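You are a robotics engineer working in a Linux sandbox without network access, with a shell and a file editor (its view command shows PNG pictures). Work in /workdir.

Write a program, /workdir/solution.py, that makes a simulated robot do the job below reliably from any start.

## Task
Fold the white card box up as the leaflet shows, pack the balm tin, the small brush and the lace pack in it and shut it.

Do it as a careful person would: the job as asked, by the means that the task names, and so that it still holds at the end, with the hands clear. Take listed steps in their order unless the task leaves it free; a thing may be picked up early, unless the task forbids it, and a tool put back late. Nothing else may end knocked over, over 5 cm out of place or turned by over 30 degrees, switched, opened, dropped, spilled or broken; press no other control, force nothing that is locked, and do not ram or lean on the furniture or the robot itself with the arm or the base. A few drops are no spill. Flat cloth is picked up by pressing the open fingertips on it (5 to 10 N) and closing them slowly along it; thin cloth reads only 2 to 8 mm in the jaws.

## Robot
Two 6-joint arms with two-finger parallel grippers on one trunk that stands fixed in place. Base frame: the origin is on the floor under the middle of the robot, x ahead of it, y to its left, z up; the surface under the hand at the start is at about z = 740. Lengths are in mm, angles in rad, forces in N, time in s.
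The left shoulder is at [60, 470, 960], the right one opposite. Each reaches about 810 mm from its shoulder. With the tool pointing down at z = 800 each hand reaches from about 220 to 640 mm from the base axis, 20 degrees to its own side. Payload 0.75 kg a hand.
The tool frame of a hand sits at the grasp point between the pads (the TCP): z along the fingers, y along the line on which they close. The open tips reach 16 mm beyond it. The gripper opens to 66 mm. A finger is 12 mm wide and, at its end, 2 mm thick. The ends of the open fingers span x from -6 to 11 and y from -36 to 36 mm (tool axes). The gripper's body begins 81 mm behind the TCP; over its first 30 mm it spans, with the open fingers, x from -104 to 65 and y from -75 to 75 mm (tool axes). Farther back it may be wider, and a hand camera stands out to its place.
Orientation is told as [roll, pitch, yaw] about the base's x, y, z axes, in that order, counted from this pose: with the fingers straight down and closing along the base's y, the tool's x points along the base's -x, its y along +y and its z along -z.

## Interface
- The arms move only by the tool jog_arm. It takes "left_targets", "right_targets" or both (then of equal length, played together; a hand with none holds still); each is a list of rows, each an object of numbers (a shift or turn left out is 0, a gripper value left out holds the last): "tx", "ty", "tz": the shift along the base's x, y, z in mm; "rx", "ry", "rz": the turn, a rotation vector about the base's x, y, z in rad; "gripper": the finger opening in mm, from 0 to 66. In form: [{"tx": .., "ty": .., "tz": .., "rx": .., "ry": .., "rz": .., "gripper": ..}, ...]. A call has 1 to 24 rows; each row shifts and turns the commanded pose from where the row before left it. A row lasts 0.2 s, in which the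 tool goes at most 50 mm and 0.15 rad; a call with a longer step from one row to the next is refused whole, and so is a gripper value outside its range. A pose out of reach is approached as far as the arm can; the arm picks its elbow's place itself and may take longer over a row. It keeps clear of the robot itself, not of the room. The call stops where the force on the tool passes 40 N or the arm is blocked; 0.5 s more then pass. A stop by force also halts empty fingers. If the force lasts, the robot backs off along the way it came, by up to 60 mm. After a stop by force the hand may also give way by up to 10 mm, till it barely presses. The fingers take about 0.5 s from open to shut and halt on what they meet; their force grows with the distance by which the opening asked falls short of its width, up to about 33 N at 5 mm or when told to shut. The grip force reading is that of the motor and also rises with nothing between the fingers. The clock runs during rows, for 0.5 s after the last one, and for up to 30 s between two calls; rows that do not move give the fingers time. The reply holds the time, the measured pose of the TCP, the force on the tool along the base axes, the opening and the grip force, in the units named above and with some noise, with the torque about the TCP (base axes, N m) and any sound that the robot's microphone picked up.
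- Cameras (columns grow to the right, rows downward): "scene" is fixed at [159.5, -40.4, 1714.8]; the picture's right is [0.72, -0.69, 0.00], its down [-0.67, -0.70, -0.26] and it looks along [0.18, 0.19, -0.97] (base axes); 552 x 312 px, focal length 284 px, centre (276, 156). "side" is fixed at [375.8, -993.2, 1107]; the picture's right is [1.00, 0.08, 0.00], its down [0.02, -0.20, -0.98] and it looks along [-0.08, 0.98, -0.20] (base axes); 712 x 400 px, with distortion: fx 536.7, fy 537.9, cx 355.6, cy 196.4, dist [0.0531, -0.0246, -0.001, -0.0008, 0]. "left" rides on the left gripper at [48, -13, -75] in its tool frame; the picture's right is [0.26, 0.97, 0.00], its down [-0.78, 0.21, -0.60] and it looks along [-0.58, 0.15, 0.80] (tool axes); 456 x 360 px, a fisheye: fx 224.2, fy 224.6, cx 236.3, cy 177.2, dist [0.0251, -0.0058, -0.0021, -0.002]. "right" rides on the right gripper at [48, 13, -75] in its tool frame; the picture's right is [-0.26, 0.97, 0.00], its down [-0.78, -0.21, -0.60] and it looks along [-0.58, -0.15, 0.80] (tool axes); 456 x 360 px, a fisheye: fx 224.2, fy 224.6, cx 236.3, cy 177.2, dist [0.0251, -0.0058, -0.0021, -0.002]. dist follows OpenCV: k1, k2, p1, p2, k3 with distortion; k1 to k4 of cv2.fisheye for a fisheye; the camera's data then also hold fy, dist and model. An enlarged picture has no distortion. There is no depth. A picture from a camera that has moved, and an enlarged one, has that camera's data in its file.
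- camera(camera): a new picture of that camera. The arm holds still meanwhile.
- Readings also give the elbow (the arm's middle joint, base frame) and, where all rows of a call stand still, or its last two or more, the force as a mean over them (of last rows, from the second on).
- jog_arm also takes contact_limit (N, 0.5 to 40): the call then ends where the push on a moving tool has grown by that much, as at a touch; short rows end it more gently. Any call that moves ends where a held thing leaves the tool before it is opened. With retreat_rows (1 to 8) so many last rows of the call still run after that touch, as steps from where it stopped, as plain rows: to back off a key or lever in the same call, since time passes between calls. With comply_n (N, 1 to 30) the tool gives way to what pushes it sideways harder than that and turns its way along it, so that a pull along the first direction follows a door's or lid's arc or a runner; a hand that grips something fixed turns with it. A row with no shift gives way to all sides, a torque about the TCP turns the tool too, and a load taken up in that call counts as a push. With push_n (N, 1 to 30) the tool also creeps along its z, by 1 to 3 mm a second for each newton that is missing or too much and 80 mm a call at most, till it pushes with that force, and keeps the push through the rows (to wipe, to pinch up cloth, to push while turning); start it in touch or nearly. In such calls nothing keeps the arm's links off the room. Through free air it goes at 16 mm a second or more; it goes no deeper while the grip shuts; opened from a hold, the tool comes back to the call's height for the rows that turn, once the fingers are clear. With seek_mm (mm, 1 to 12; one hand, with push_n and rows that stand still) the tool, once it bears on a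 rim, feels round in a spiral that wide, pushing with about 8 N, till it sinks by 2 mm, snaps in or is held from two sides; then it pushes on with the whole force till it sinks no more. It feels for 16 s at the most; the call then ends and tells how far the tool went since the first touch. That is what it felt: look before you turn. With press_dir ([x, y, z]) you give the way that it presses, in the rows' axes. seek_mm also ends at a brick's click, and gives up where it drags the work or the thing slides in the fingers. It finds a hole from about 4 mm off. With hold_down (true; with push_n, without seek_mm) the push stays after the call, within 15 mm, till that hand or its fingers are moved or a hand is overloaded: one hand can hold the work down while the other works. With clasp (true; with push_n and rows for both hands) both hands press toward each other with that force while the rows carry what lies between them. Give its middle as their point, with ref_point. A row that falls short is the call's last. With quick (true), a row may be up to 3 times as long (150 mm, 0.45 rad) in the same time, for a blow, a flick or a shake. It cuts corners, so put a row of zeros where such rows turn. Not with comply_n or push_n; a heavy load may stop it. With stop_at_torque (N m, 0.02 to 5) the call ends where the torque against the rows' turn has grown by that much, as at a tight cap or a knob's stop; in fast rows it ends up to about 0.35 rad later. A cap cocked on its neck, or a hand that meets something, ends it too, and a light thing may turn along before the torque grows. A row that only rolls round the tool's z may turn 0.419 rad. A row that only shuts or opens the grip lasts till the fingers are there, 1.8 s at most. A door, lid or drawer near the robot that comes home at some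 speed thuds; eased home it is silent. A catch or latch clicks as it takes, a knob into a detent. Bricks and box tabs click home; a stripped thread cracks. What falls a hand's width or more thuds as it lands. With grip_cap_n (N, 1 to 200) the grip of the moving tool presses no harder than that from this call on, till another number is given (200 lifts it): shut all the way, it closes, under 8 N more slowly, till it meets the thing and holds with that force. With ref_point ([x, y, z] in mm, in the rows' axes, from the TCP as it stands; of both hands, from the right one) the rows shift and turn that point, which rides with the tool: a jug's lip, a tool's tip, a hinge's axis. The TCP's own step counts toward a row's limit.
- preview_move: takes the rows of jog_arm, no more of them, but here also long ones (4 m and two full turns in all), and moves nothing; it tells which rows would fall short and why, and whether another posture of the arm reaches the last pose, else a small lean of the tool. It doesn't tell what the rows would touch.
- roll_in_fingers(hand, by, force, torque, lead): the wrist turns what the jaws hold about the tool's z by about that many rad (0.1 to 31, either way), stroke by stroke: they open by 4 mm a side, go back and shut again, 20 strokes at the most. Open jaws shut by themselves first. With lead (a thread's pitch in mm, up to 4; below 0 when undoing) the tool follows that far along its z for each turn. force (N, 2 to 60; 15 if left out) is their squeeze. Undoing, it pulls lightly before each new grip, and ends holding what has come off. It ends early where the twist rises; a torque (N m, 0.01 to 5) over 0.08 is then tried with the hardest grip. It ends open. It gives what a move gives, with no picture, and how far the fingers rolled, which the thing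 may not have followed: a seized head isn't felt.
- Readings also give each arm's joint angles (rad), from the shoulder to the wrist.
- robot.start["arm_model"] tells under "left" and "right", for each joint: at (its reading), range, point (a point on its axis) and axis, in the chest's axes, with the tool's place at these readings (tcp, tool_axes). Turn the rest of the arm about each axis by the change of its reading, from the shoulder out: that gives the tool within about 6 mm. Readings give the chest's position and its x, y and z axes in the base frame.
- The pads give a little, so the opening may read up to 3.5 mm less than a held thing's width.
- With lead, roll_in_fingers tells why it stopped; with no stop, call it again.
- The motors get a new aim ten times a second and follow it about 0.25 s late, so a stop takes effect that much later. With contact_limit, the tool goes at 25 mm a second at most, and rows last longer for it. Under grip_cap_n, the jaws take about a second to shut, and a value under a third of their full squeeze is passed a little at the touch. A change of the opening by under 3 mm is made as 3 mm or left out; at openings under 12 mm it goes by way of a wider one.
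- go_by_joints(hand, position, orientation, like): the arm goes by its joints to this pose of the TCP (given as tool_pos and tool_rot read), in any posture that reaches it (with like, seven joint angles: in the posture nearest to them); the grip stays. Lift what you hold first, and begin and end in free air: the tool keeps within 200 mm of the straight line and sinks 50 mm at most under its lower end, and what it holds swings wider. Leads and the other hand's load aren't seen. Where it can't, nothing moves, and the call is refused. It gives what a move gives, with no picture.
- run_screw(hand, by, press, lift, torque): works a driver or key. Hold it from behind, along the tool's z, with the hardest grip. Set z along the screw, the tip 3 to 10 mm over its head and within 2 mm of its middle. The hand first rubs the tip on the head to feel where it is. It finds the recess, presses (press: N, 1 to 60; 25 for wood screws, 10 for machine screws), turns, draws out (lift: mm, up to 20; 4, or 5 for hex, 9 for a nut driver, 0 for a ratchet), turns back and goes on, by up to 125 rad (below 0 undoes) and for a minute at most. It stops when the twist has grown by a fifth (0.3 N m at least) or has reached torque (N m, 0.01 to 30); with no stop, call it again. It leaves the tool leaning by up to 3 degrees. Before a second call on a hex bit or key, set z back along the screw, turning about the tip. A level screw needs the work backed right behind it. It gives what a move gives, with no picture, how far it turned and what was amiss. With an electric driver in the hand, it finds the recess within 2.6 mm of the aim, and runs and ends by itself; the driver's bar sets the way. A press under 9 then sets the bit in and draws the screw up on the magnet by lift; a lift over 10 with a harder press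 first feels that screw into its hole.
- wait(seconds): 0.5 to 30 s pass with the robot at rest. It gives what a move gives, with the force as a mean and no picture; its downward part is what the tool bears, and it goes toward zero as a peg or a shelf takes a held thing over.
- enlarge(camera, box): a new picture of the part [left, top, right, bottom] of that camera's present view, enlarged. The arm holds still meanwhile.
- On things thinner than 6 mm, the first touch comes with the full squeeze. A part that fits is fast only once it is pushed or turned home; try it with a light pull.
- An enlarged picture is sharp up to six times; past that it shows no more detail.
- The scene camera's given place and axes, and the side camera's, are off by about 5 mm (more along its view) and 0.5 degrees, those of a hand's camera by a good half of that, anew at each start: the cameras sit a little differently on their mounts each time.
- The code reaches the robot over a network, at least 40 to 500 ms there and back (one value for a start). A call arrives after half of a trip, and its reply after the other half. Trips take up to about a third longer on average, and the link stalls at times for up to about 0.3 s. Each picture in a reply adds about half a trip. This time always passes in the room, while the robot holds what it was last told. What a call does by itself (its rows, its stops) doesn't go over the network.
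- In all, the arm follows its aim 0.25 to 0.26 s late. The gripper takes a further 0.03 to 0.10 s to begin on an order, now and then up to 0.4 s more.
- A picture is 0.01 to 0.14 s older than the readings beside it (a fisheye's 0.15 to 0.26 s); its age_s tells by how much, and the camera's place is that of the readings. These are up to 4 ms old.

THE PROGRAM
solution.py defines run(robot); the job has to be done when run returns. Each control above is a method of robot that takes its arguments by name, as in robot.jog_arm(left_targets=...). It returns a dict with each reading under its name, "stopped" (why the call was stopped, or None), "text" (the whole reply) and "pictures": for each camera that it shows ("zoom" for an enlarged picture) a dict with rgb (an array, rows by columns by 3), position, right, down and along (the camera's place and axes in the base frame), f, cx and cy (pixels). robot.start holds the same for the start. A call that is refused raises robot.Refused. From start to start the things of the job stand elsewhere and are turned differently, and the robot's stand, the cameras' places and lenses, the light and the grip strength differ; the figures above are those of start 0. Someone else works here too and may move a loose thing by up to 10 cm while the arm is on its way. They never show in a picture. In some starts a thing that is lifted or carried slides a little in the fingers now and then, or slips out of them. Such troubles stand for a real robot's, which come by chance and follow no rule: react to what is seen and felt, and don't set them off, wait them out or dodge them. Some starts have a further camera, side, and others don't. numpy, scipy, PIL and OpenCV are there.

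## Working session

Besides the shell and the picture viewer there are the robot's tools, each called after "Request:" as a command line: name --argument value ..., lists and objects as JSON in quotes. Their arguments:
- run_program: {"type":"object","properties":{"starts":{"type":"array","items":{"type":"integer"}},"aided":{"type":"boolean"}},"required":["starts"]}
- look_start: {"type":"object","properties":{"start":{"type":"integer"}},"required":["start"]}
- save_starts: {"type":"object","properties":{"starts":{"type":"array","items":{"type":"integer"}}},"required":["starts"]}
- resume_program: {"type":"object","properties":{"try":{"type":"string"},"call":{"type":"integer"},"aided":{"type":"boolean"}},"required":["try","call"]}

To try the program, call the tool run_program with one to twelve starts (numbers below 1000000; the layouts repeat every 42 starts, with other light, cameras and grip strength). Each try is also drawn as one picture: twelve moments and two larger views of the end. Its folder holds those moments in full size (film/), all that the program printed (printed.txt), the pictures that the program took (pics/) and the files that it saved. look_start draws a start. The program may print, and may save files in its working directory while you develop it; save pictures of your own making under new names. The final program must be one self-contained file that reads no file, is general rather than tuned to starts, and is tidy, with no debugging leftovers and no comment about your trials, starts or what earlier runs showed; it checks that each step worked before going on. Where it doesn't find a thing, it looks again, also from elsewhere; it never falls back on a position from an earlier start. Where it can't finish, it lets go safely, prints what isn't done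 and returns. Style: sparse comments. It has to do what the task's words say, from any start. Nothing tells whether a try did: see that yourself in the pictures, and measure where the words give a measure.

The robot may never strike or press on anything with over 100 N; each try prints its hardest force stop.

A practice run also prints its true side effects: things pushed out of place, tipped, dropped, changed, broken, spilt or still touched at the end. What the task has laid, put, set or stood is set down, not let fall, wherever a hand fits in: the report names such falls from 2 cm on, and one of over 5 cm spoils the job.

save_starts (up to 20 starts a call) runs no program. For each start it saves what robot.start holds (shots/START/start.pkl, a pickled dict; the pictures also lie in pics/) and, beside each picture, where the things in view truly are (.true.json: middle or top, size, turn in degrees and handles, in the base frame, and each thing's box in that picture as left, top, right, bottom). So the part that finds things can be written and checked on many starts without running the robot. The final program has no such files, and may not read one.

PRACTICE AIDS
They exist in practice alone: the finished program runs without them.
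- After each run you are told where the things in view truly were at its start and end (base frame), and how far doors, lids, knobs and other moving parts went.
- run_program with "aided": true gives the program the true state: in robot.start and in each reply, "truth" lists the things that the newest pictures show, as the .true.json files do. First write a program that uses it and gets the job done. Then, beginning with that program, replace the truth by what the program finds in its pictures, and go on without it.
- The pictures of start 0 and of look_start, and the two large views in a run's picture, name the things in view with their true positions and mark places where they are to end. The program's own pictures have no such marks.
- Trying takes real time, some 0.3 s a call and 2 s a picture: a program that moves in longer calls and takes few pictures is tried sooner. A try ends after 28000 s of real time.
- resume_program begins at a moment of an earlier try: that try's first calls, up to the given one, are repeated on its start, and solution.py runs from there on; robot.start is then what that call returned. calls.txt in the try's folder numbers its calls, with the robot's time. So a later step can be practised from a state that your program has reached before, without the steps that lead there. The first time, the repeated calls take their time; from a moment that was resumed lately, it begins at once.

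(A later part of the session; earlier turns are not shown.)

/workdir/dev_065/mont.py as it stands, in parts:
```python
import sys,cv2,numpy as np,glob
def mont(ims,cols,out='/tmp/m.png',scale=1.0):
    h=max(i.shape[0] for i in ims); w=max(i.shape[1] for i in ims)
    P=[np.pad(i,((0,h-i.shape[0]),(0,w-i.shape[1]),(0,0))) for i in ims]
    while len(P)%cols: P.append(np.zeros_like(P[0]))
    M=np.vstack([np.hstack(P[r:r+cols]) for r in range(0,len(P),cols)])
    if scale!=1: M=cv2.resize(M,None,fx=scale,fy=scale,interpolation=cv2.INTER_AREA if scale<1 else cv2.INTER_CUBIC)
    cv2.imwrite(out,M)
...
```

Request:
run_program --starts '[40,41,126,127,128,129,130,131,132,133,134,135]' --aided false

```text
start 40: the program ran to its end; ended at 2457 s after 1768 calls; force stops 4, the hardest at 41 N; side effects: none; picture: runs/066_start40/film.png
truly, at the start (base frame, mm): white card box middle [479.0, 233.0, 741.0], turned -17.0 degrees; balm tin middle [320.0, -59.0, 750.0], turned -30.0 degrees; white card box inside top [480.0, 234.0, 743.0], turned -17.0 degrees; small brush middle [493.0, -167.0, 750.0], turned 177.0 degrees; lace pack middle [485.0, -74.0, 749.0], turned -105.0 degrees; white card box left front ear middle [340.0, 174.0, 741.0], turned to -0.0 degrees (shut 90.0, open 0.0); white card box left side middle [368.0, 267.0, 741.0], turned to 0.0 degrees (shut 90.0, open 0.0); white card box front wall middle [451.0, 141.0, 741.0], turned to -0.0 degrees (shut 90.0, open 0.0); white card box wall top middle [443.0, 114.0, 741.0], turned to -0.0 degrees (shut 90.0, open 0.0); white card box inner wall middle [435.0, 88.0, 741.0], turned to -0.0 degrees (shut 90.0, open 0.0); white card box left back ear middle [396.0, 358.0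, 741.0], turned to 0.0 degrees (shut 90.0, open 0.0); white card box back wall middle [507.0, 325.0, 741.0], turned to -0.0 degrees (shut 90.0, open 0.0); white card box right front ear middle [561.0, 106.0, 741.0], turned to -0.0 degrees (shut 90.0, open 0.0); white card box right side middle [590.0, 199.0, 741.0], turned to 0.0 degrees (shut 90.0, open 0.0); blue cream dauber middle [320.0, -285.0, 769.0], turned -90.0 degrees; black cream dauber middle [395.0, -285.0, 769.0], turned -90.0 degrees
truly, at the end (base frame, mm): white card box middle [359.0, -9.0, 741.0], turned 0.0 degrees; balm tin middle [409.0, 14.0, 753.0], turned -161.0 degrees; white card box inside top [359.0, -8.0, 743.0], turned 0.0 degrees; small brush middle [333.0, -33.0, 753.0], turned 178.0 degrees; lace pack middle [335.0, 18.0, 752.0], turned -1.0 degrees; brown cream jar middle [320.0, -355.0, 760.0], turned -90.0 degrees; white cream jar middle [395.0, -355.0, 760.0], turned -90.0 degrees; blue cream dauber middle [320.0, -285.0, 769.0], turned -90.0 degrees; black cream dauber middle [395.0, -285.0, 769.0], turned -90.0 degrees; black cream jar middle [470.0, -355.0, 760.0], turned -90.0 degrees; white cream dauber middle [470.0, -285.0, 769.0], turned -90.0 degrees
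truly, parts that move: white card box left front ear turns from 90 (shut) to 0 (open) degrees: -0 at the start, -16.3 to 167 on the way, 89.6 at the end; white card box left side turns from 90 (shut) to 0 (open) degrees: 0 at the start, 0 to 141.7 on the way, 89.4 at the end; white card box front wall turns from 90 (shut) to 0 (open) degrees: -0 at the start, -0.3 to 92.9 on the way, 89.6 at the end; white card box wall top turns from 90 (shut) to 0 (open) degrees: -0 at the start, -2.6 to 82.5 on the way, 76.7 at the end; white card box inner wall turns from 90 (shut) to 0 (open) degrees: -0 at the start, -5.7 to 127.1 on the way, 102.2 at the end; white card box left back ear turns from 90 (shut) to 0 (open) degrees: 0 at the start, -16.2 to 165.9 on the way, 89.4 at the end; white card box back wall turns from 90 (shut) to 0 (open) degrees: -0 at the start, -1.1 to 90.5 on the way, 87.4 at the end; white card box right front ear turns from 90 (shut) to 0 (open) degrees: -0 at the start, -4.6 to 167.7 on the way, 89.6 at the end
The box is folded, packed and shut.

start 41: the program ran to its end; ended at 2128 s after 1854 calls; force stops 7, the hardest at 40 N; side effects: none; picture: runs/066_start41/film.png
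truly, at the start (base frame, mm): white card box middle [426.0, 227.0, 741.0], turned 8.0 degrees; balm tin middle [312.0, -63.0, 750.0], turned -151.0 degrees; white card box inside top [425.0, 229.0, 743.0], turned 8.0 degrees; small brush middle [549.0, -136.0, 750.0], turned -13.0 degrees; lace pack middle [530.0, -10.0, 749.0], turned 22.0 degrees; blue cream dauber middle [370.0, -235.0, 769.0], turned -90.0 degrees; black cream dauber middle [445.0, -235.0, 769.0], turned -90.0 degrees; white card box left front ear middle [324.0, 115.0, 741.0], turned to -0.0 degrees (shut 90.0, open 0.0); white card box left side middle [311.0, 211.0, 741.0], turned to 0.0 degrees (shut 90.0, open 0.0); white card box inner wall middle [447.0, 77.0, 741.0], turned to -0.0 degrees (shut 90.0, open 0.0); white card box wall top middle [443.0, 104.0, 741.0], turned to -0.0 degrees (shut 90.0, open 0.0); brown cream jar middle [370.0, -305.0, 760.0], turned -90.0 degrees; white card box front wall middle [439.0, 132.0, 741.0], turned to -0.0 degrees (shut 90.0, open 0.0); white cream dauber middle [520.0, -235.0, 769.0], turned -90.0 degrees; white cream jar middle [445.0, -305.0, 760.0], turned -90.0 degrees; white card box left back ear middle [298.0, 306.0, 741.0], turned to 0.0 degrees (shut 90.0, open 0.0)
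truly, at the end (base frame, mm): white card box middle [316.0, -62.0, 741.0], turned -8.0 degrees; balm tin middle [372.0, -48.0, 753.0], turned -110.0 degrees; white card box inside top [317.0, -60.0, 743.0], turned -8.0 degrees; small brush middle [294.0, -87.0, 753.0], turned 179.0 degrees; lace pack middle [293.0, -33.0, 752.0], turned 171.0 degrees; brown cream jar middle [370.0, -305.0, 760.0], turned -90.0 degrees; white cream jar middle [445.0, -305.0, 760.0], turned -90.0 degrees; blue cream dauber middle [370.0, -235.0, 769.0], turned -90.0 degrees
truly, parts that move: white card box left front ear turns from 90 (shut) to 0 (open) degrees: -0 at the start, -13.3 to 168.6 on the way, 89.6 at the end; white card box left side turns from 90 (shut) to 0 (open) degrees: 0 at the start, 0 to 141 on the way, 89.2 at the end; white card box inner wall turns from 90 (shut) to 0 (open) degrees: -0 at the start, -0.1 to 121.7 on the way, 97.5 at the end; white card box wall top turns from 90 (shut) to 0 (open) degrees: -0 at the start, -2.5 to 85.8 on the way, 81.6 at the end; white card box front wall turns from 90 (shut) to 0 (open) degrees: -0 at the start, -0.7 to 90.8 on the way, 89.5 at the end; white card box left back ear turns from 90 (shut) to 0 (open) degrees: 0 at the start, -13.2 to 172 on the way, 90.5 at the end; white card box left lid wing turns from 90 (shut) to 0 (open) degrees: 0 at the start, 0 to 172 on the way, 94.3 at the end; white card box lid flap turns from 90 (shut) to 0 (open) degrees: 0 at the start, 0 to 125.2 on the way, 90 at the end
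The box is folded, packed and shut.

start 126: the program ran to its end; ended at 2168 s after 1867 calls; force stops 7, the hardest at 48 N; side effects: none; picture: runs/066_start126/film.png
truly, at the start (base frame, mm): white card box middle [341.0, 210.0, 741.0], turned -23.0 degrees; balm tin middle [292.0, -71.0, 750.0], turned 72.0 degrees; white card box inside top [341.0, 212.0, 743.0], turned -23.0 degrees; small brush middle [418.0, -101.0, 750.0], turned -133.0 degrees; lace pack middle [518.0, 9.0, 749.0], turned 121.0 degrees; white card box right front ear middle [409.0, 75.0, 741.0], turned to -0.0 degrees (shut 90.0, open 0.0); white card box inner wall middle [281.0, 71.0, 741.0], turned to -0.0 degrees (shut 90.0, open 0.0); white card box wall top middle [292.0, 96.0, 741.0], turned to -0.0 degrees (shut 90.0, open 0.0); white card box front wall middle [303.0, 121.0, 741.0], turned to -0.0 degrees (shut 90.0, open 0.0); white card box back wall middle [378.0, 298.0, 741.0], turned to -0.0 degrees (shut 90.0, open 0.0); white card box right side middle [447.0, 164.0, 741.0], turned to 0.0 degrees (shut 90.0, open 0.0); blue cream dauber middle [320.0, -285.0, 769.0], turned -90.0 degrees; black cream dauber middle [395.0, -285.0, 769.0], turned -90.0 degrees; white card box left side middle [234.0, 256.0, 741.0], turned to 0.0 degrees (shut 90.0, open 0.0); white card box right back ear middle [485.0, 252.0, 741.0], turned to 0.0 degrees (shut 90.0, open 0.0); white card box left front ear middle [196.0, 166.0, 741.0], turned to -0.0 degrees (shut 90.0, open 0.0)
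truly, at the end (base frame, mm): white card box middle [376.0, -21.0, 741.0], turned 2.0 degrees; balm tin middle [425.0, 0.0, 753.0], turned -61.0 degrees; white card box inside top [376.0, -20.0, 743.0], turned 2.0 degrees; small brush middle [352.0, -47.0, 753.0], turned -177.0 degrees; lace pack middle [342.0, 1.0, 752.0], turned -178.0 degrees; brown cream jar middle [320.0, -355.0, 760.0], turned -90.0 degrees; white cream jar middle [395.0, -355.0, 760.0], turned -90.0 degrees; blue cream dauber middle [320.0, -285.0, 769.0], turned -90.0 degrees; black cream dauber middle [395.0, -285.0, 769.0], turned -90.0 degrees; black cream jar middle [470.0, -355.0, 760.0], turned -90.0 degrees; white cream dauber middle [470.0, -285.0, 769.0], turned -90.0 degrees
truly, parts that move: white card box right front ear turns from 90 (shut) to 0 (open) degrees: -0 at the start, -5.8 to 169.3 on the way, 89.6 at the end; white card box inner wall turns from 90 (shut) to 0 (open) degrees: -0 at the start, -0.5 to 124 on the way, 99.7 at the end; white card box wall top turns from 90 (shut) to 0 (open) degrees: -0 at the start, -2.4 to 85.9 on the way, 79.3 at the end; white card box front wall turns from 90 (shut) to 0 (open) degrees: -0 at the start, -0.6 to 90.5 on the way, 89.5 at the end; white card box back wall turns from 90 (shut) to 0 (open) degrees: -0 at the start, -1.2 to 90.5 on the way, 87.4 at the end; white card box right side turns from 90 (shut) to 0 (open) degrees: 0 at the start, 0 to 137.4 on the way, 89.3 at the end; white card box left side turns from 90 (shut) to 0 (open) degrees: 0 at the start, 0 to 140.5 on the way, 89.3 at the end; white card box right back ear turns from 90 (shut) to 0 (open) degrees: 0 at the start, -5.8 to 169.3 on the way, 89.4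 at the end
The box is folded, packed and shut.

start 127: the program ran to its end; ended at 2280 s after 1808 calls; force stops 3, the hardest at 40 N; side effects: none; picture: runs/066_start127/film.png
truly, at the start (base frame, mm): white card box middle [421.0, 274.0, 741.0], turned -14.0 degrees; balm tin middle [288.0, 50.0, 750.0], turned -9.0 degrees; white card box inside top [421.0, 276.0, 743.0], turned -14.0 degrees; small brush middle [399.0, 11.0, 750.0], turned 126.0 degrees; lace pack middle [598.0, 92.0, 749.0], turned -6.0 degrees; white card box left back ear middle [331.0, 395.0, 741.0], turned to 0.0 degrees (shut 90.0, open 0.0); white card box left lid wing middle [364.0, 484.0, 741.0], turned to 0.0 degrees (shut 90.0, open 0.0); white card box back wall middle [444.0, 368.0, 741.0], turned to -0.0 degrees (shut 90.0, open 0.0); white card box lid middle [466.0, 456.0, 741.0], turned to 0.0 degrees (shut 90.0, open 0.0); white card box left side middle [308.0, 302.0, 741.0], turned to 0.0 degrees (shut 90.0, open 0.0); white card box lid flap middle [487.0, 540.0, 741.0], turned to 0.0 degrees (shut 90.0, open 0.0); white card box right lid wing middle [569.0, 433.0, 741.0], turned to 0.0 degrees (shut 90.0, open 0.0); white card box right back ear middle [556.0, 339.0, 741.0], turned to 0.0 degrees (shut 90.0, open 0.0); white card box left front ear middle [285.0, 208.0, 741.0], turned to -0.0 degrees (shut 90.0, open 0.0); white card box right side middle [534.0, 246.0, 741.0], turned to 0.0 degrees (shut 90.0, open 0.0); white card box inner wall middle [384.0, 127.0, 741.0], turned to 0.0 degrees (shut 90.0, open 0.0)
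truly, at the end (base frame, mm): white card box middle [350.0, 22.0, 741.0], turned 0.0 degrees; balm tin middle [398.0, 32.0, 753.0], turned -108.0 degrees; white card box inside top [350.0, 24.0, 743.0], turned 0.0 degrees; small brush middle [325.0, -5.0, 753.0], turned 1.0 degrees; lace pack middle [322.0, 50.0, 752.0], turned -176.0 degrees; brown cream jar middle [320.0, -255.0, 760.0], turned -90.0 degrees; white cream jar middle [395.0, -255.0, 760.0], turned -90.0 degrees
truly, parts that move: white card box left back ear turns from 90 (shut) to 0 (open) degrees: 0 at the start, -9.8 to 166.8 on the way, 89.4 at the end; white card box left lid wing turns from 90 (shut) to 0 (open) degrees: 0 at the start, 0 to 172 on the way, 94.3 at the end; white card box back wall turns from 90 (shut) to 0 (open) degrees: -0 at the start, -1 to 90.5 on the way, 87.5 at the end; white card box lid turns from 90 (shut) to 0 (open) degrees: 0 at the start, -0.2 to 93.1 on the way, 93.1 at the end; white card box left side turns from 90 (shut) to 0 (open) degrees: 0 at the start, 0 to 139.5 on the way, 89.3 at the end; white card box lid flap turns from 90 (shut) to 0 (open) degrees: 0 at the start, 0 to 126.1 on the way, 86.6 at the end; white card box right lid wing turns from 90 (shut) to 0 (open) degrees: 0 at the start, 0 to 164.1 on the way, 90.4 at the end; white card box right back ear turns from 90 (shut) to 0 (open) degrees: 0 at the start, -8.6 to 166.5 on the way, 89.6 at the end
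The box is folded, packed and shut.

start 128: the program ran to its end; ended at 2086 s after 1729 calls; force stops 2, the hardest at 40 N; side effects: none; picture: runs/066_start128/film.png
truly, at the start (base frame, mm): white card box middle [346.0, 146.0, 741.0], turned -12.0 degrees; balm tin middle [515.0, -39.0, 750.0], turned 98.0 degrees; white card box inside top [346.0, 147.0, 743.0], turned -12.0 degrees; small brush middle [373.0, -131.0, 750.0], turned 59.0 degrees; lace pack middle [507.0, -147.0, 749.0], turned -116.0 degrees; white card box back wall middle [367.0, 240.0, 741.0], turned to -0.0 degrees (shut 90.0, open 0.0); white card box right back ear middle [480.0, 214.0, 741.0], turned to 0.0 degrees (shut 90.0, open 0.0); white card box right side middle [459.0, 121.0, 741.0], turned to 0.0 degrees (shut 90.0, open 0.0); white card box left back ear middle [253.0, 264.0, 741.0], turned to 0.0 degrees (shut 90.0, open 0.0); white card box lid middle [386.0, 329.0, 741.0], turned to -0.0 degrees (shut 90.0, open 0.0); white card box left side middle [233.0, 171.0, 741.0], turned to 0.0 degrees (shut 90.0, open 0.0); white card box front wall middle [325.0, 52.0, 741.0], turned to -0.0 degrees (shut 90.0, open 0.0); white card box inner wall middle [313.0, -2.0, 741.0], turned to -0.0 degrees (shut 90.0, open 0.0); white card box right lid wing middle [490.0, 309.0, 741.0], turned to 0.0 degrees (shut 90.0, open 0.0); white card box wall top middle [319.0, 25.0, 741.0], turned to -0.0 degrees (shut 90.0, open 0.0); black cream dauber middle [345.0, -285.0, 769.0], turned -90.0 degrees
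truly, at the end (base frame, mm): white card box middle [363.0, -18.0, 741.0], turned 1.0 degrees; balm tin middle [420.0, 9.0, 753.0], turned 55.0 degrees; white card box inside top [363.0, -16.0, 743.0], turned 1.0 degrees; small brush middle [333.0, -45.0, 753.0], turned 4.0 degrees; lace pack middle [331.0, 8.0, 752.0], turned -178.0 degrees; brown cream jar middle [270.0, -355.0, 760.0], turned -90.0 degrees; white cream jar middle [345.0, -355.0, 760.0], turned -90.0 degrees; blue cream dauber middle [270.0, -285.0, 769.0], turned -90.0 degrees; black cream jar middle [420.0, -355.0, 760.0], turned -90.0 degrees; black cream dauber middle [345.0, -285.0, 769.0], turned -90.0 degrees; white cream dauber middle [420.0, -285.0, 769.0], turned -90.0 degrees; blue cream jar middle [495.0, -355.0, 760.0], turned -90.0 degrees
truly, parts that move: white card box back wall turns from 90 (shut) to 0 (open) degrees: -0 at the start, -1.3 to 90.6 on the way, 87.5 at the end; white card box right back ear turns from 90 (shut) to 0 (open) degrees: 0 at the start, -7 to 166.8 on the way, 89.6 at the end; white card box right side turns from 90 (shut) to 0 (open) degrees: 0 at the start, 0 to 138 on the way, 89.4 at the end; white card box left back ear turns from 90 (shut) to 0 (open) degrees: 0 at the start, -19.5 to 167.1 on the way, 89.4 at the end; white card box lid turns from 90 (shut) to 0 (open) degrees: -0 at the start, -0.2 to 93.2 on the way, 93.2 at the end; white card box left side turns from 90 (shut) to 0 (open) degrees: 0 at the start, 0 to 143.4 on the way, 89.4 at the end; white card box front wall turns from 90 (shut) to 0 (open) degrees: -0 at the start, -0.3 to 91.1 on the way, 89.5 at the end; white card box inner wall turns from 90 (shut) to 0 (open)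 degrees: -0 at the start, -2.9 to 122 on the way, 98.7 at the end
The box is folded, packed and shut.

start 129: the program ran to its end; ended at 2201 s after 1873 calls; force stops 4, the hardest at 40 N; side effects: none; picture: runs/066_start129/film.png
truly, at the start (base frame, mm): white card box middle [316.0, 292.0, 741.0], turned 9.0 degrees; balm tin middle [581.0, 108.0, 750.0], turned 166.0 degrees; white card box inside top [316.0, 294.0, 743.0], turned 9.0 degrees; small brush middle [306.0, -41.0, 750.0], turned -138.0 degrees; lace pack middle [473.0, 85.0, 749.0], turned -113.0 degrees; white card box right back ear middle [416.0, 404.0, 741.0], turned to 0.0 degrees (shut 90.0, open 0.0); white card box right lid wing middle [392.0, 496.0, 741.0], turned to 0.0 degrees (shut 90.0, open 0.0); white card box right side middle [431.0, 310.0, 741.0], turned to 0.0 degrees (shut 90.0, open 0.0); white card box back wall middle [302.0, 387.0, 741.0], turned to -0.0 degrees (shut 90.0, open 0.0); box leaflet middle [638.0, 381.0, 873.0], turned -93.0 degrees; white card box lid middle [288.0, 477.0, 741.0], turned to -0.0 degrees (shut 90.0, open 0.0); white card box lid flap middle [275.0, 563.0, 741.0], turned to 0.0 degrees (shut 90.0, open 0.0); white card box right front ear middle [446.0, 213.0, 741.0], turned to -0.0 degrees (shut 90.0, open 0.0); blue cream dauber middle [270.0, -135.0, 769.0], turned -90.0 degrees; black cream dauber middle [345.0, -135.0, 769.0], turned -90.0 degrees; white card box left back ear middle [187.0, 369.0, 741.0], turned to 0.0 degrees (shut 90.0, open 0.0)
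truly, at the end (base frame, mm): white card box middle [309.0, 11.0, 741.0], turned 1.0 degrees; balm tin middle [361.0, 34.0, 753.0], turned 142.0 degrees; white card box inside top [309.0, 12.0, 743.0], turned 1.0 degrees; small brush middle [279.0, -13.0, 753.0], turned -179.0 degrees; lace pack middle [274.0, 36.0, 752.0], turned -180.0 degrees; brown cream jar middle [270.0, -205.0, 760.0], turned -90.0 degrees
truly, parts that move: white card box right back ear turns from 90 (shut) to 0 (open) degrees: 0 at the start, -7 to 168 on the way, 89.6 at the end; white card box right lid wing turns from 90 (shut) to 0 (open) degrees: 0 at the start, 0 to 165.8 on the way, 90 at the end; white card box right side turns from 90 (shut) to 0 (open) degrees: 0 at the start, 0 to 138 on the way, 89.1 at the end; white card box back wall turns from 90 (shut) to 0 (open) degrees: -0 at the start, -1.3 to 90.5 on the way, 90 at the end; white card box lid turns from 90 (shut) to 0 (open) degrees: -0 at the start, -0.4 to 91.6 on the way, 91.6 at the end; white card box lid flap turns from 90 (shut) to 0 (open) degrees: 0 at the start, 0 to 127.1 on the way, 88.6 at the end; white card box right front ear turns from 90 (shut) to 0 (open) degrees: -0 at the start, -7 to 167.8 on the way, 89.6 at the end; white card box left back ear turns from 90 (shut) to 0 (open) degrees: 0 at the start, -15.4 to 166.8 on the way, 89.6 at the end
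The box is folded, packed and shut.

start 130: the program ran to its end; ended at 2873 s after 1949 calls; force stops 4, the hardest at 40 N; side effects: none; picture: runs/066_start130/film.png
truly, at the start (base frame, mm): white card box middle [524.0, 321.0, 741.0], turned 3.0 degrees; balm tin middle [332.0, 61.0, 750.0], turned 148.0 degrees; white card box inside top [524.0, 323.0, 743.0], turned 3.0 degrees; small brush middle [492.0, -10.0, 750.0], turned -101.0 degrees; lace pack middle [588.0, 49.0, 749.0], turned -76.0 degrees; white card box left back ear middle [403.0, 411.0, 741.0], turned to 0.0 degrees (shut 90.0, open 0.0); white card box left lid wing middle [409.0, 506.0, 741.0], turned to 0.0 degrees (shut 90.0, open 0.0); white card box back wall middle [519.0, 417.0, 741.0], turned to -0.0 degrees (shut 90.0, open 0.0); white card box left side middle [408.0, 315.0, 741.0], turned to 0.0 degrees (shut 90.0, open 0.0); white card box lid middle [514.0, 508.0, 741.0], turned to -0.0 degrees (shut 90.0, open 0.0); blue cream dauber middle [370.0, -185.0, 769.0], turned -90.0 degrees; white card box lid flap middle [510.0, 595.0, 741.0], turned to 0.0 degrees (shut 90.0, open 0.0); white card box left front ear middle [413.0, 218.0, 741.0], turned to -0.0 degrees (shut 90.0, open 0.0); black cream dauber middle [445.0, -185.0, 769.0], turned -90.0 degrees; white card box right back ear middle [635.0, 423.0, 741.0], turned to 0.0 degrees (shut 90.0, open 0.0); white card box right lid wing middle [619.0, 517.0, 741.0], turned to 0.0 degrees (shut 90.0, open 0.0)
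truly, at the end (base frame, mm): white card box middle [356.0, 16.0, 741.0], turned -1.0 degrees; balm tin middle [405.0, 33.0, 753.0], turned 158.0 degrees; white card box inside top [356.0, 17.0, 743.0], turned -1.0 degrees; small brush middle [333.0, -5.0, 753.0], turned -179.0 degrees; lace pack middle [326.0, 46.0, 752.0], turned -2.0 degrees; brown cream jar middle [370.0, -255.0, 760.0], turned -90.0 degrees
truly, parts that move: white card box left back ear turns from 90 (shut) to 0 (open) degrees: 0 at the start, -10.5 to 166.9 on the way, 89.4 at the end; white card box left lid wing turns from 90 (shut) to 0 (open) degrees: 0 at the start, 0 to 156.1 on the way, 87.9 at the end; white card box back wall turns from 90 (shut) to 0 (open) degrees: -0 at the start, -1.1 to 90.6 on the way, 87.4 at the end; white card box left side turns from 90 (shut) to 0 (open) degrees: 0 at the start, 0 to 139.6 on the way, 89.5 at the end; white card box lid turns from 90 (shut) to 0 (open) degrees: -0 at the start, -0.2 to 93 on the way, 93 at the end; white card box lid flap turns from 90 (shut) to 0 (open) degrees: 0 at the start, 0 to 125.8 on the way, 86.6 at the end; white card box left front ear turns from 90 (shut) to 0 (open) degrees: -0 at the start, -10.6 to 167.1 on the way, 89.6 at the end; white card box right back ear turns from 90 (shut) to 0 (open) degrees: 0 at the start, -5.9 to 167.4 on the way, 89.4 at the end
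The box is folded, packed and shut.

start 131: the program ran to its end; ended at 2145 s after 1839 calls; force stops 3, the hardest at 40 N; side effects: none; picture: runs/066_start131/film.png
truly, at the start (base frame, mm): white card box middle [381.0, 269.0, 741.0], turned -22.0 degrees; balm tin middle [326.0, -22.0, 750.0], turned 98.0 degrees; white card box inside top [381.0, 271.0, 743.0], turned -22.0 degrees; small brush middle [461.0, -77.0, 750.0], turned -78.0 degrees; lace pack middle [554.0, -72.0, 749.0], turned 98.0 degrees; white card box back wall middle [417.0, 359.0, 741.0], turned to -0.0 degrees (shut 90.0, open 0.0); white card box left side middle [273.0, 313.0, 741.0], turned to 0.0 degrees (shut 90.0, open 0.0); white card box left back ear middle [309.0, 401.0, 741.0], turned to 0.0 degrees (shut 90.0, open 0.0); white card box right side middle [489.0, 226.0, 741.0], turned to 0.0 degrees (shut 90.0, open 0.0); white card box front wall middle [345.0, 180.0, 741.0], turned to -0.0 degrees (shut 90.0, open 0.0); white card box right back ear middle [524.0, 315.0, 741.0], turned to 0.0 degrees (shut 90.0, open 0.0); white card box lid middle [451.0, 443.0, 741.0], turned to -0.0 degrees (shut 90.0, open 0.0); white card box wall top middle [334.0, 154.0, 741.0], turned to -0.0 degrees (shut 90.0, open 0.0); white card box left front ear middle [237.0, 222.0, 741.0], turned to -0.0 degrees (shut 90.0, open 0.0); white card box left lid wing middle [354.0, 485.0, 741.0], turned to 0.0 degrees (shut 90.0, open 0.0); white card box right front ear middle [452.0, 135.0, 741.0], turned to -0.0 degrees (shut 90.0, open 0.0)
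truly, at the end (base frame, mm): white card box middle [326.0, 3.0, 741.0], turned -27.0 degrees; balm tin middle [375.0, -9.0, 753.0], turned -63.0 degrees; white card box inside top [327.0, 5.0, 743.0], turned -27.0 degrees; small brush middle [293.0, -16.0, 753.0], turned 151.0 degrees; lace pack middle [311.0, 34.0, 752.0], turned 153.0 degrees; brown cream jar middle [320.0, -255.0, 760.0], turned -90.0 degrees; white cream jar middle [395.0, -255.0, 760.0], turned -90.0 degrees
truly, parts that move: white card box back wall turns from 90 (shut) to 0 (open) degrees: -0 at the start, -1.1 to 90.5 on the way, 87.5 at the end; white card box left side turns from 90 (shut) to 0 (open) degrees: 0 at the start, 0 to 140.8 on the way, 89.7 at the end; white card box left back ear turns from 90 (shut) to 0 (open) degrees: 0 at the start, -12.8 to 165 on the way, 89.4 at the end; white card box right side turns from 90 (shut) to 0 (open) degrees: 0 at the start, 0 to 138.3 on the way, 89.6 at the end; white card box front wall turns from 90 (shut) to 0 (open) degrees: -0 at the start, -0.3 to 91.5 on the way, 89.6 at the end; white card box right back ear turns from 90 (shut) to 0 (open) degrees: 0 at the start, -8.8 to 167.6 on the way, 89.4 at the end; white card box lid turns from 90 (shut) to 0 (open) degrees: -0 at the start, -0.2 to 94.2 on the way, 94.2 at the end; white card box wall top turns from 90 (shut) to 0 (open) degrees: -0 at the start, -2.2 to 81.2 on the way, 77 at the end
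The box is folded, packed and shut.

start 132: the program ran to its end; ended at 2431 s after 1879 calls; force stops 0; side effects: none; picture: runs/066_start132/film.png
truly, at the start (base frame, mm): white card box middle [459.0, 330.0, 741.0], turned 29.0 degrees; balm tin middle [435.0, -10.0, 750.0], turned 101.0 degrees; white card box inside top [458.0, 332.0, 743.0], turned 29.0 degrees; small brush middle [556.0, 62.0, 750.0], turned -171.0 degrees; lace pack middle [609.0, -91.0, 749.0], turned -70.0 degrees; white card box back wall middle [412.0, 415.0, 741.0], turned to -0.0 degrees (shut 90.0, open 0.0); white card box lid middle [369.0, 495.0, 741.0], turned to 0.0 degrees (shut 90.0, open 0.0); white card box right back ear middle [514.0, 470.0, 741.0], turned to 0.0 degrees (shut 90.0, open 0.0); white card box left back ear middle [311.0, 359.0, 741.0], turned to 0.0 degrees (shut 90.0, open 0.0); white card box right lid wing middle [460.0, 548.0, 741.0], turned to 0.0 degrees (shut 90.0, open 0.0); white card box right side middle [561.0, 386.0, 741.0], turned to 0.0 degrees (shut 90.0, open 0.0); white card box left lid wing middle [275.0, 447.0, 741.0], turned to 0.0 degrees (shut 90.0, open 0.0); white card box left side middle [357.0, 275.0, 741.0], turned to 0.0 degrees (shut 90.0, open 0.0); white card box lid flap middle [327.0, 571.0, 741.0], turned to 0.0 degrees (shut 90.0, open 0.0); white card box front wall middle [505.0, 246.0, 741.0], turned to -0.0 degrees (shut 90.0, open 0.0); white card box right front ear middle [607.0, 301.0, 741.0], turned to -0.0 degrees (shut 90.0, open 0.0)
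truly, at the end (base frame, mm): white card box middle [389.0, 37.0, 741.0], turned -8.0 degrees; balm tin middle [441.0, 53.0, 753.0], turned 140.0 degrees; white card box inside top [389.0, 39.0, 743.0], turned -8.0 degrees; brown cream jar middle [420.0, -255.0, 760.0], turned -90.0 degrees
truly, parts that move: white card box back wall turns from 90 (shut) to 0 (open) degrees: -0 at the start, -1 to 90.5 on the way, 87.5 at the end; white card box lid turns from 90 (shut) to 0 (open) degrees: 0 at the start, -0.3 to 93.4 on the way, 93.4 at the end; white card box right back ear turns from 90 (shut) to 0 (open) degrees: 0 at the start, -8.8 to 166.5 on the way, 89.7 at the end; white card box left back ear turns from 90 (shut) to 0 (open) degrees: 0 at the start, -10.1 to 167.4 on the way, 89.5 at the end; white card box right lid wing turns from 90 (shut) to 0 (open) degrees: 0 at the start, 0 to 162.3 on the way, 89.1 at the end; white card box right side turns from 90 (shut) to 0 (open) degrees: 0 at the start, 0 to 138.9 on the way, 89.4 at the end; white card box left lid wing turns from 90 (shut) to 0 (open) degrees: 0 at the start, 0 to 172 on the way, 93.8 at the end; white card box left side turns from 90 (shut) to 0 (open) degrees: 0 at the start, 0 to 139.2 on the way, 89.4 at the end
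The box is folded, packed and shut.

start 133: the program ran to its end; ended at 2850 s after 2236 calls; force stops 5, the hardest at 40 N; side effects: none; picture: runs/066_start133/film.png
truly, at the start (base frame, mm): white card box middle [449.0, 195.0, 741.0], turned 36.0 degrees; balm tin middle [445.0, -172.0, 750.0], turned 89.0 degrees; white card box inside top [448.0, 196.0, 743.0], turned 36.0 degrees; small brush middle [483.0, -71.0, 750.0], turned 123.0 degrees; lace pack middle [332.0, -185.0, 749.0], turned -142.0 degrees; blue cream dauber middle [320.0, -285.0, 769.0], turned -90.0 degrees; black cream dauber middle [395.0, -285.0, 769.0], turned -90.0 degrees; white cream dauber middle [470.0, -285.0, 769.0], turned -90.0 degrees; white card box left front ear middle [413.0, 48.0, 741.0], turned to -0.0 degrees (shut 90.0, open 0.0); brown cream jar middle [320.0, -355.0, 760.0], turned -90.0 degrees; white cream jar middle [395.0, -355.0, 760.0], turned -90.0 degrees; white card box left back ear middle [299.0, 204.0, 741.0], turned to 0.0 degrees (shut 90.0, open 0.0); white card box left side middle [356.0, 126.0, 741.0], turned to 0.0 degrees (shut 90.0, open 0.0); brown cream dauber middle [545.0, -285.0, 769.0], turned -90.0 degrees; black cream jar middle [470.0, -355.0, 760.0], turned -90.0 degrees; white card box left lid wing middle [252.0, 286.0, 741.0], turned to 0.0 degrees (shut 90.0, open 0.0)
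truly, at the end (base frame, mm): white card box middle [380.0, -51.0, 741.0], turned -1.0 degrees; balm tin middle [431.0, -33.0, 753.0], turned -9.0 degrees; white card box inside top [380.0, -50.0, 743.0], turned -1.0 degrees; small brush middle [358.0, -77.0, 753.0], turned 0.0 degrees; lace pack middle [352.0, -21.0, 752.0], turned -180.0 degrees; brown cream jar middle [320.0, -355.0, 760.0], turned -90.0 degrees; white cream jar middle [395.0, -355.0, 760.0], turned -90.0 degrees; blue cream dauber middle [320.0, -285.0, 769.0], turned -90.0 degrees; black cream dauber middle [395.0, -285.0, 769.0], turned -90.0 degrees; black cream jar middle [470.0, -355.0, 760.0], turned -90.0 degrees; white cream dauber middle [470.0, -285.0, 769.0], turned -90.0 degrees
truly, parts that move: white card box left front ear turns from 90 (shut) to 0 (open) degrees: -0 at the start, -10.8 to 166.8 on the way, 89.6 at the end; white card box left back ear turns from 90 (shut) to 0 (open) degrees: 0 at the start, -10.7 to 165.1 on the way, 87.9 at the end; white card box left side turns from 90 (shut) to 0 (open) degrees: 0 at the start, 0 to 139.7 on the way, 88.5 at the end; white card box left lid wing turns from 90 (shut) to 0 (open) degrees: 0 at the start, 0 to 170.8 on the way, 93 at the end; white card box lid flap turns from 90 (shut) to 0 (open) degrees: 0 at the start, -37.9 to 125.5 on the way, -6.6 at the end; white card box inner wall turns from 90 (shut) to 0 (open) degrees: -0 at the start, -3.7 to 124.1 on the way, 103.4 at the end; white card box lid turns from 90 (shut) to 0 (open) degrees: -0 at the start, -0.2 to 87 on the way, 49.1 at the end; white card box right lid wing turns from 90 (shut) to 0 (open) degrees: 0 at the start, 0 to 164 on the way, 89.4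 at the end
Stopped: the lid doesn't stay shut. Not done: shut the box.

start 134: the program ran to its end; ended at 2534 s after 1991 calls; force stops 1, the hardest at 43 N; side effects: none; picture: runs/066_start134/film.png
truly, at the start (base frame, mm): white card box middle [373.0, 205.0, 741.0], turned 13.0 degrees; balm tin middle [289.0, -35.0, 750.0], turned -163.0 degrees; white card box inside top [372.0, 206.0, 743.0], turned 13.0 degrees; small brush middle [415.0, -77.0, 750.0], turned 0.0 degrees; lace pack middle [523.0, -78.0, 749.0], turned 55.0 degrees; white card box front wall middle [395.0, 111.0, 741.0], turned to -0.0 degrees (shut 90.0, open 0.0); white card box wall top middle [401.0, 84.0, 741.0], turned to -0.0 degrees (shut 90.0, open 0.0); white card box left side middle [259.0, 178.0, 741.0], turned to 0.0 degrees (shut 90.0, open 0.0); white card box back wall middle [350.0, 298.0, 741.0], turned to -0.0 degrees (shut 90.0, open 0.0); white card box right side middle [486.0, 231.0, 741.0], turned to 0.0 degrees (shut 90.0, open 0.0); white card box inner wall middle [408.0, 57.0, 741.0], turned to -0.0 degrees (shut 90.0, open 0.0); white card box left front ear middle [282.0, 83.0, 741.0], turned to -0.0 degrees (shut 90.0, open 0.0); white card box right front ear middle [508.0, 137.0, 741.0], turned to -0.0 degrees (shut 90.0, open 0.0); white card box left back ear middle [238.0, 271.0, 741.0], turned to 0.0 degrees (shut 90.0, open 0.0); white card box right back ear middle [463.0, 325.0, 741.0], turned to 0.0 degrees (shut 90.0, open 0.0); black cream dauber middle [345.0, -235.0, 769.0], turned -90.0 degrees
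truly, at the end (base frame, mm): white card box middle [368.0, 4.0, 741.0], turned 0.0 degrees; balm tin middle [415.0, 20.0, 753.0], turned 101.0 degrees; white card box inside top [368.0, 5.0, 743.0], turned 0.0 degrees; small brush middle [347.0, -17.0, 753.0], turned 2.0 degrees; lace pack middle [338.0, 29.0, 752.0], turned 1.0 degrees; brown cream jar middle [270.0, -305.0, 760.0], turned -90.0 degrees; white cream jar middle [345.0, -305.0, 760.0], turned -90.0 degrees; black cream jar middle [420.0, -305.0, 760.0], turned -90.0 degrees; blue cream dauber middle [270.0, -235.0, 769.0], turned -90.0 degrees; black cream dauber middle [345.0, -235.0, 769.0], turned -90.0 degrees
truly, parts that move: white card box front wall turns from 90 (shut) to 0 (open) degrees: -0 at the start, -0.2 to 90.7 on the way, 89.5 at the end; white card box wall top turns from 90 (shut) to 0 (open) degrees: -0 at the start, -2.3 to 85.2 on the way, 80.5 at the end; white card box left side turns from 90 (shut) to 0 (open) degrees: 0 at the start, 0 to 139.9 on the way, 89.3 at the end; white card box back wall turns from 90 (shut) to 0 (open) degrees: -0 at the start, -0.9 to 90.5 on the way, 88.9 at the end; white card box right side turns from 90 (shut) to 0 (open) degrees: 0 at the start, 0 to 136.5 on the way, 89.3 at the end; white card box inner wall turns from 90 (shut) to 0 (open) degrees: -0 at the start, -0.1 to 125.9 on the way, 98.5 at the end; white card box left front ear turns from 90 (shut) to 0 (open) degrees: -0 at the start, -10 to 168.2 on the way, 89.6 at the end; white card box right front ear turns from 90 (shut) to 0 (open) degrees: -0 at the start, -5.2 to 168.8 on the way, 89.6 at the end
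The box is folded, packed and shut.

start 135: the program ran to its end; ended at 2511 s after 1683 calls; force stops 1, the hardest at 40 N; side effects: none; picture: runs/066_start135/film.png
truly, at the start (base frame, mm): white card box middle [471.0, 230.0, 741.0], turned 15.0 degrees; balm tin middle [405.0, -40.0, 750.0], turned 173.0 degrees; white card box inside top [471.0, 232.0, 743.0], turned 15.0 degrees; small brush middle [304.0, 63.0, 750.0], turned -100.0 degrees; lace pack middle [547.0, -58.0, 749.0], turned -156.0 degrees; white card box back wall middle [447.0, 323.0, 741.0], turned to -0.0 degrees (shut 90.0, open 0.0); white card box lid middle [424.0, 411.0, 741.0], turned to -0.0 degrees (shut 90.0, open 0.0); white card box right back ear middle [559.0, 352.0, 741.0], turned to 0.0 degrees (shut 90.0, open 0.0); white card box left back ear middle [335.0, 293.0, 741.0], turned to 0.0 degrees (shut 90.0, open 0.0); white card box right side middle [584.0, 260.0, 741.0], turned to 0.0 degrees (shut 90.0, open 0.0); white card box right lid wing middle [525.0, 441.0, 741.0], turned to 0.0 degrees (shut 90.0, open 0.0); white card box left lid wing middle [321.0, 387.0, 741.0], turned to 0.0 degrees (shut 90.0, open 0.0); white card box left side middle [359.0, 200.0, 741.0], turned to 0.0 degrees (shut 90.0, open 0.0); white card box lid flap middle [401.0, 495.0, 741.0], turned to 0.0 degrees (shut 90.0, open 0.0); white card box front wall middle [496.0, 137.0, 741.0], turned to -0.0 degrees (shut 90.0, open 0.0); blue cream dauber middle [320.0, -285.0, 769.0], turned -90.0 degrees
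truly, at the end (base frame, mm): white card box middle [305.0, -69.0, 741.0], turned 0.0 degrees; balm tin middle [355.0, -50.0, 753.0], turned -19.0 degrees; white card box inside top [305.0, -67.0, 743.0], turned 0.0 degrees; small brush middle [284.0, -92.0, 753.0], turned -179.0 degrees; lace pack middle [278.0, -41.0, 752.0], turned -1.0 degrees; brown cream jar middle [320.0, -355.0, 760.0], turned -90.0 degrees; white cream jar middle [395.0, -355.0, 760.0], turned -90.0 degrees; blue cream dauber middle [320.0, -285.0, 769.0], turned -90.0 degrees; black cream dauber middle [395.0, -285.0, 769.0], turned -90.0 degrees; black cream jar middle [470.0, -355.0, 760.0], turned -90.0 degrees; white cream dauber middle [470.0, -285.0, 769.0], turned -90.0 degrees
truly, parts that move: white card box back wall turns from 90 (shut) to 0 (open) degrees: -0 at the start, -1.4 to 90.5 on the way, 90.3 at the end; white card box lid turns from 90 (shut) to 0 (open) degrees: -0 at the start, -0.4 to 91.6 on the way, 91.6 at the end; white card box right back ear turns from 90 (shut) to 0 (open) degrees: 0 at the start, -8.4 to 166.8 on the way, 89.8 at the end; white card box left back ear turns from 90 (shut) to 0 (open) degrees: 0 at the start, -12.9 to 166.5 on the way, 89.8 at the end; white card box right side turns from 90 (shut) to 0 (open) degrees: 0 at the start, 0 to 138.6 on the way, 89.4 at the end; white card box right lid wing turns from 90 (shut) to 0 (open) degrees: 0 at the start, 0 to 160.7 on the way, 90.6 at the end; white card box left lid wing turns from 90 (shut) to 0 (open) degrees: 0 at the start, 0 to 172 on the way, 95.3 at the end; white card box left side turns from 90 (shut) to 0 (open) degrees: 0 at the start, 0 to 140.8 on the way, 89.4 at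 the end
The box is folded, packed and shut.
```

View /workdir/runs/066_start133/film.png

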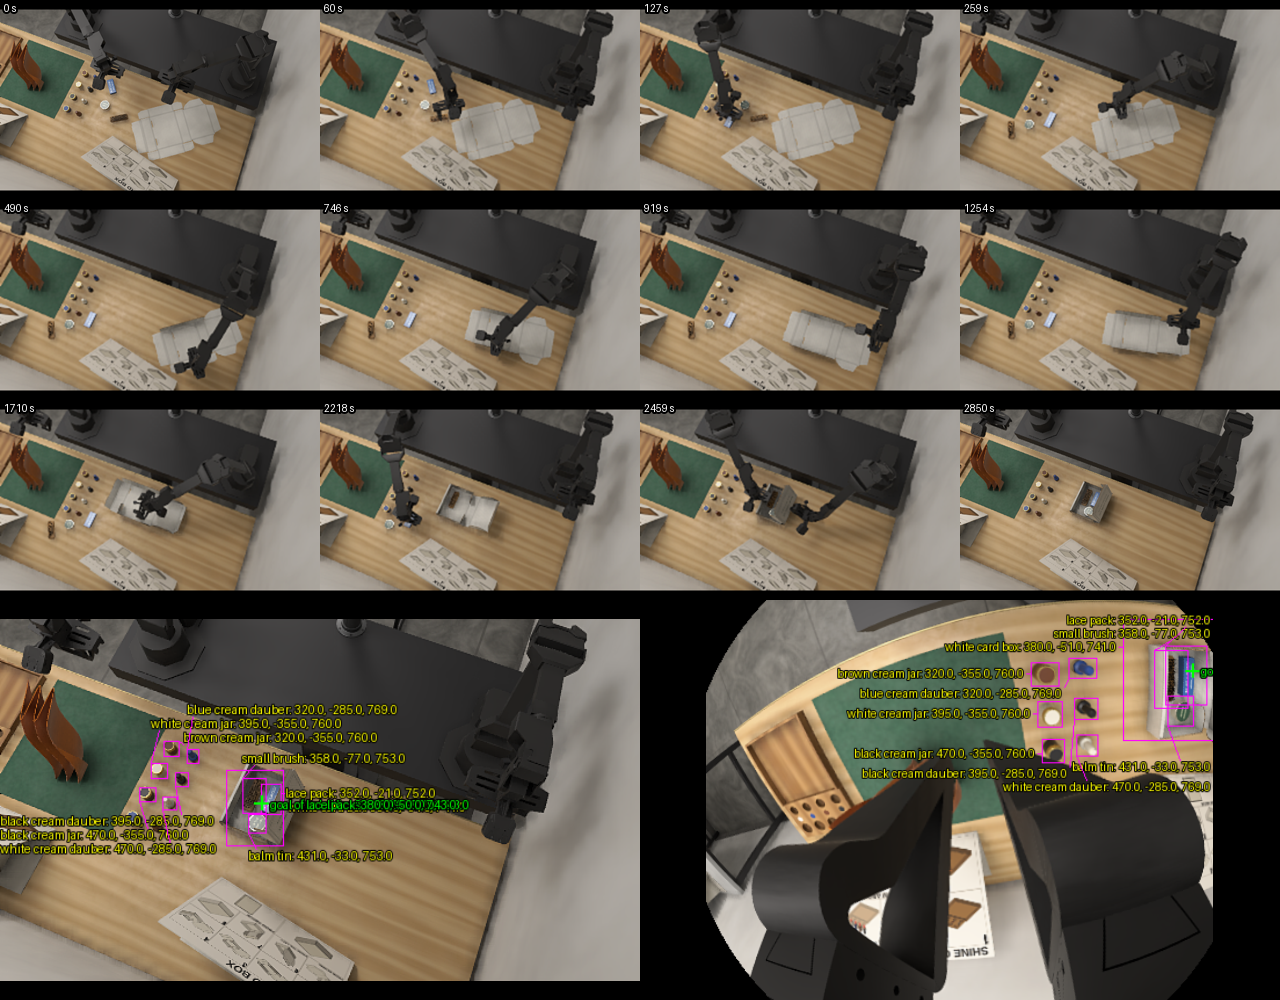

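```bash
cd /workdir/runs/066_start133; ls; ls pics | grep png | tail -70 | tr '\n' ' '; cat printed.txt; grep -n -i "stop" calls.txt | tail; tail -5 calls.txt; cat /workdir/dev/f.sh; sed -n 1862,1900p /workdir/dev/final.py
```

```text
calls.txt
film
film.png
pics
printed.txt
solution.py
1894_zoom.png 1895_zoom.png 1896_zoom.png 1897_zoom.png 1901_right.png 191_zoom.png 1957_zoom.png 196_left.png 1977_zoom.png 1984_zoom.png 1988_right.png 2037_zoom.png 2057_zoom.png 2064_zoom.png 2068_right.png 2117_zoom.png 2137_zoom.png 2144_zoom.png 2148_right.png 2198_zoom.png 219_left.png 2218_zoom.png 2226_zoom.png 2230_right.png 2276_zoom.png 2296_zoom.png 2303_zoom.png 246_left.png 250_left.png 272_left.png 276_left.png 301_left.png 330_left.png 334_left.png 351_left.png 355_left.png 379_left.png 407_left.png 410_left.png 445_left.png 467_left.png 495_left.png 522_left.png 553_left.png 557_left.png 566_left.png 570_left.png 595_left.png 626_left.png 657_left.png 687_left.png 691_left.png 710_left.png 714_left.png 739_left.png 764_left.png 767_left.png 792_left.png 814_left.png 817_left.png 845_left.png 848_left.png 875_left.png 880_left.png 890_left.png 894_left.png 916_left.png 944_left.png 973_left.png 997_left.png Stopped: the lid doesn't stay shut. Not done: shut the box.
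2232 2845.5 s jog_arm
2233 2846.6 s jog_arm
2234 2847.7 s jog_arm
2235 2849.0 s jog_arm
2236 2849.9 s jog_arm
# f.sh run from to
grep -v -E "look [lrs] ok|held thing" /workdir/runs/$1/out.txt | sed -n "/${2:-.}/,/${3:-ZZZ}/p" | cut -c1-${4:-160}
                pin = None
                self.arm.grip(50)
                self.arm.nudge(70 * EZ)
                for name, angle in (LOCKED if locked else SPRUNG).items():
                    box.expect(name, angle, 1.5 if locked else 4 if name == "top" else 14)
                cell.overlook()
                if box.angles["front"] > 84:
                    return
        raise Stuck("the front wall doesn't lock")


AJAR = {"back": 25, "lid": 6, "flap": 62}
SHUT = {"back": (88, 1), "lid": (92, 3), "flap": (87, 2)}
SPRUNG_OPEN = [{"back": (54, 10), "lid": lid, "flap": (60, 10)} for lid in ((50, 12), (18, 9))]
PART_SHUT = [{"back": (88, 1), "lid": (74, 5), "flap": (100, 6)}, {"back": (78, 6), "lid": (48, 6), "flap": (60, 10)}]
PUSHER = 55
WALL_GRIP = ((139.8, 0, 27), 0, 0)
WALL_ROLL = (((144.5, 0, 27), 0, 22), ((144.5, 0, 34), 14, 29), ((144.5, 0, 34), 30, 34), ((144.5, 0, 35), 46, 34))
WALL_BACKING = ((144.5, 0, 35), 46, 25)


def on_lid(back, lid, along):
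    """A point on the lid's outer face, in the back crease's frame."""
    return on_panel(49.1, back) + on_panel(along, back + lid) + on_panel(HALF, back + lid - 90)


def on_flap(back, lid, flap, along, out=HALF):
    return (on_panel(49.1, back) + on_panel(133, back + lid) + on_panel(along, back + lid + flap)
            + on_panel(out, back + lid + flap - 90))


class Lid:
    """Stands the back wall and the lid up, and shuts the lid."""
    CREASE = planar(0, 71.5, -90, 0)

    def __init__(self, cell):
        self.cell = cell

    def local(self, move, at, lean, opening=0.0):
```

```bash
cd /workdir/runs/066_start133/pics; ls | grep png | sort -n | tail -32 | tr '\n' ' '; python3 - <<'E'
import cv2, numpy as np, glob, os
fs = sorted(glob.glob('*.png'), key=lambda f:int(f.split('_')[0]))
fs=[f for f in fs if int(f.split('_')[0])>=1893][:20]
ims=[]
for f in fs:
    im=cv2.imread(f); 
    h,w=im.shape[:2]
    if 'zoom' in f: im=im[:, (w-int(h*1.27))//2:(w+int(h*1.27))//2]
    im=cv2.resize(im,(380,300)); cv2.putText(im,f,(5,18),0,0.55,(0,255,255),2); ims.append(im)
while len(ims)%4: ims.append(np.zeros_like(ims[0]))
cv2.imwrite('/tmp/m.png',np.vstack([np.hstack(ims[i:i+4]) for i in range(0,len(ims),4)]))
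E
grep -n -v "jog_arm" ../calls.txt | tail -45 | tr '\n' ';'
```

```text
1805_zoom.png 1806_zoom.png 1814_right.png 1853_zoom.png 1854_zoom.png 1855_zoom.png 1856_zoom.png 1861_right.png 1894_zoom.png 1895_zoom.png 1896_zoom.png 1897_zoom.png 1901_right.png 1957_zoom.png 1977_zoom.png 1984_zoom.png 1988_right.png 2037_zoom.png 2057_zoom.png 2064_zoom.png 2068_right.png 2117_zoom.png 2137_zoom.png 2144_zoom.png 2148_right.png 2198_zoom.png 2218_zoom.png 2226_zoom.png 2230_right.png 2276_zoom.png 2296_zoom.png 2303_zoom.png 1685:1685 2122.8 s enlarge;1686:1686 2123.3 s enlarge;1690:1690 2135.4 s wait;1691:1691 2135.6 s camera;1733:1733 2192.1 s enlarge;1734:1734 2192.6 s enlarge;1735:1735 2193.5 s enlarge;1736:1736 2194.1 s enlarge;1743:1743 2209.8 s wait;1744:1744 2210.2 s camera;1782:1782 2257.2 s enlarge;1783:1783 2257.7 s enlarge;1784:1784 2258.5 s enlarge;1785:1785 2259.3 s enlarge;1789:1789 2271.4 s wait;1790:1790 2271.6 s camera;1823:1823 2320.0 s enlarge;1824:1824 2320.5 s enlarge;1825:1825 2321.3 s enlarge;1826:1826 2322.1 s enlarge;1829:1829 2327.9 s wait;1830:1830 2328.1 s camera;1885:1885 2393.6 s enlarge;1905:1905 2417.0 s enlarge;1912:1912 2429.6 s enlarge;1915:1915 2438.5 s wait;1916:1916 2438.7 s camera;1964:1964 2495.1 s enlarge;1984:1984 2518.5 s enlarge;1991:1991 2531.4 s enlarge;1994:1994 2540.6 s wait;1995:1995 2540.8 s camera;2043:2043 2597.7 s enlarge;2063:2063 2621.0 s enlarge;2070:2070 2634.0 s enlarge;2073:2073 2642.4 s wait;2074:2074 2642.6 s camera;2124:2124 2700.6 s enlarge;2144:2144 2724.2 s enlarge;2151:2151 2737.3 s enlarge;2154:2154 2746.3 s wait;2155:2155 2746.5 s camera;2201:2201 2801.1 s enlarge;2221:2221 2824.6 s enlarge;2228:2228 2837.7 s enlarge;
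```

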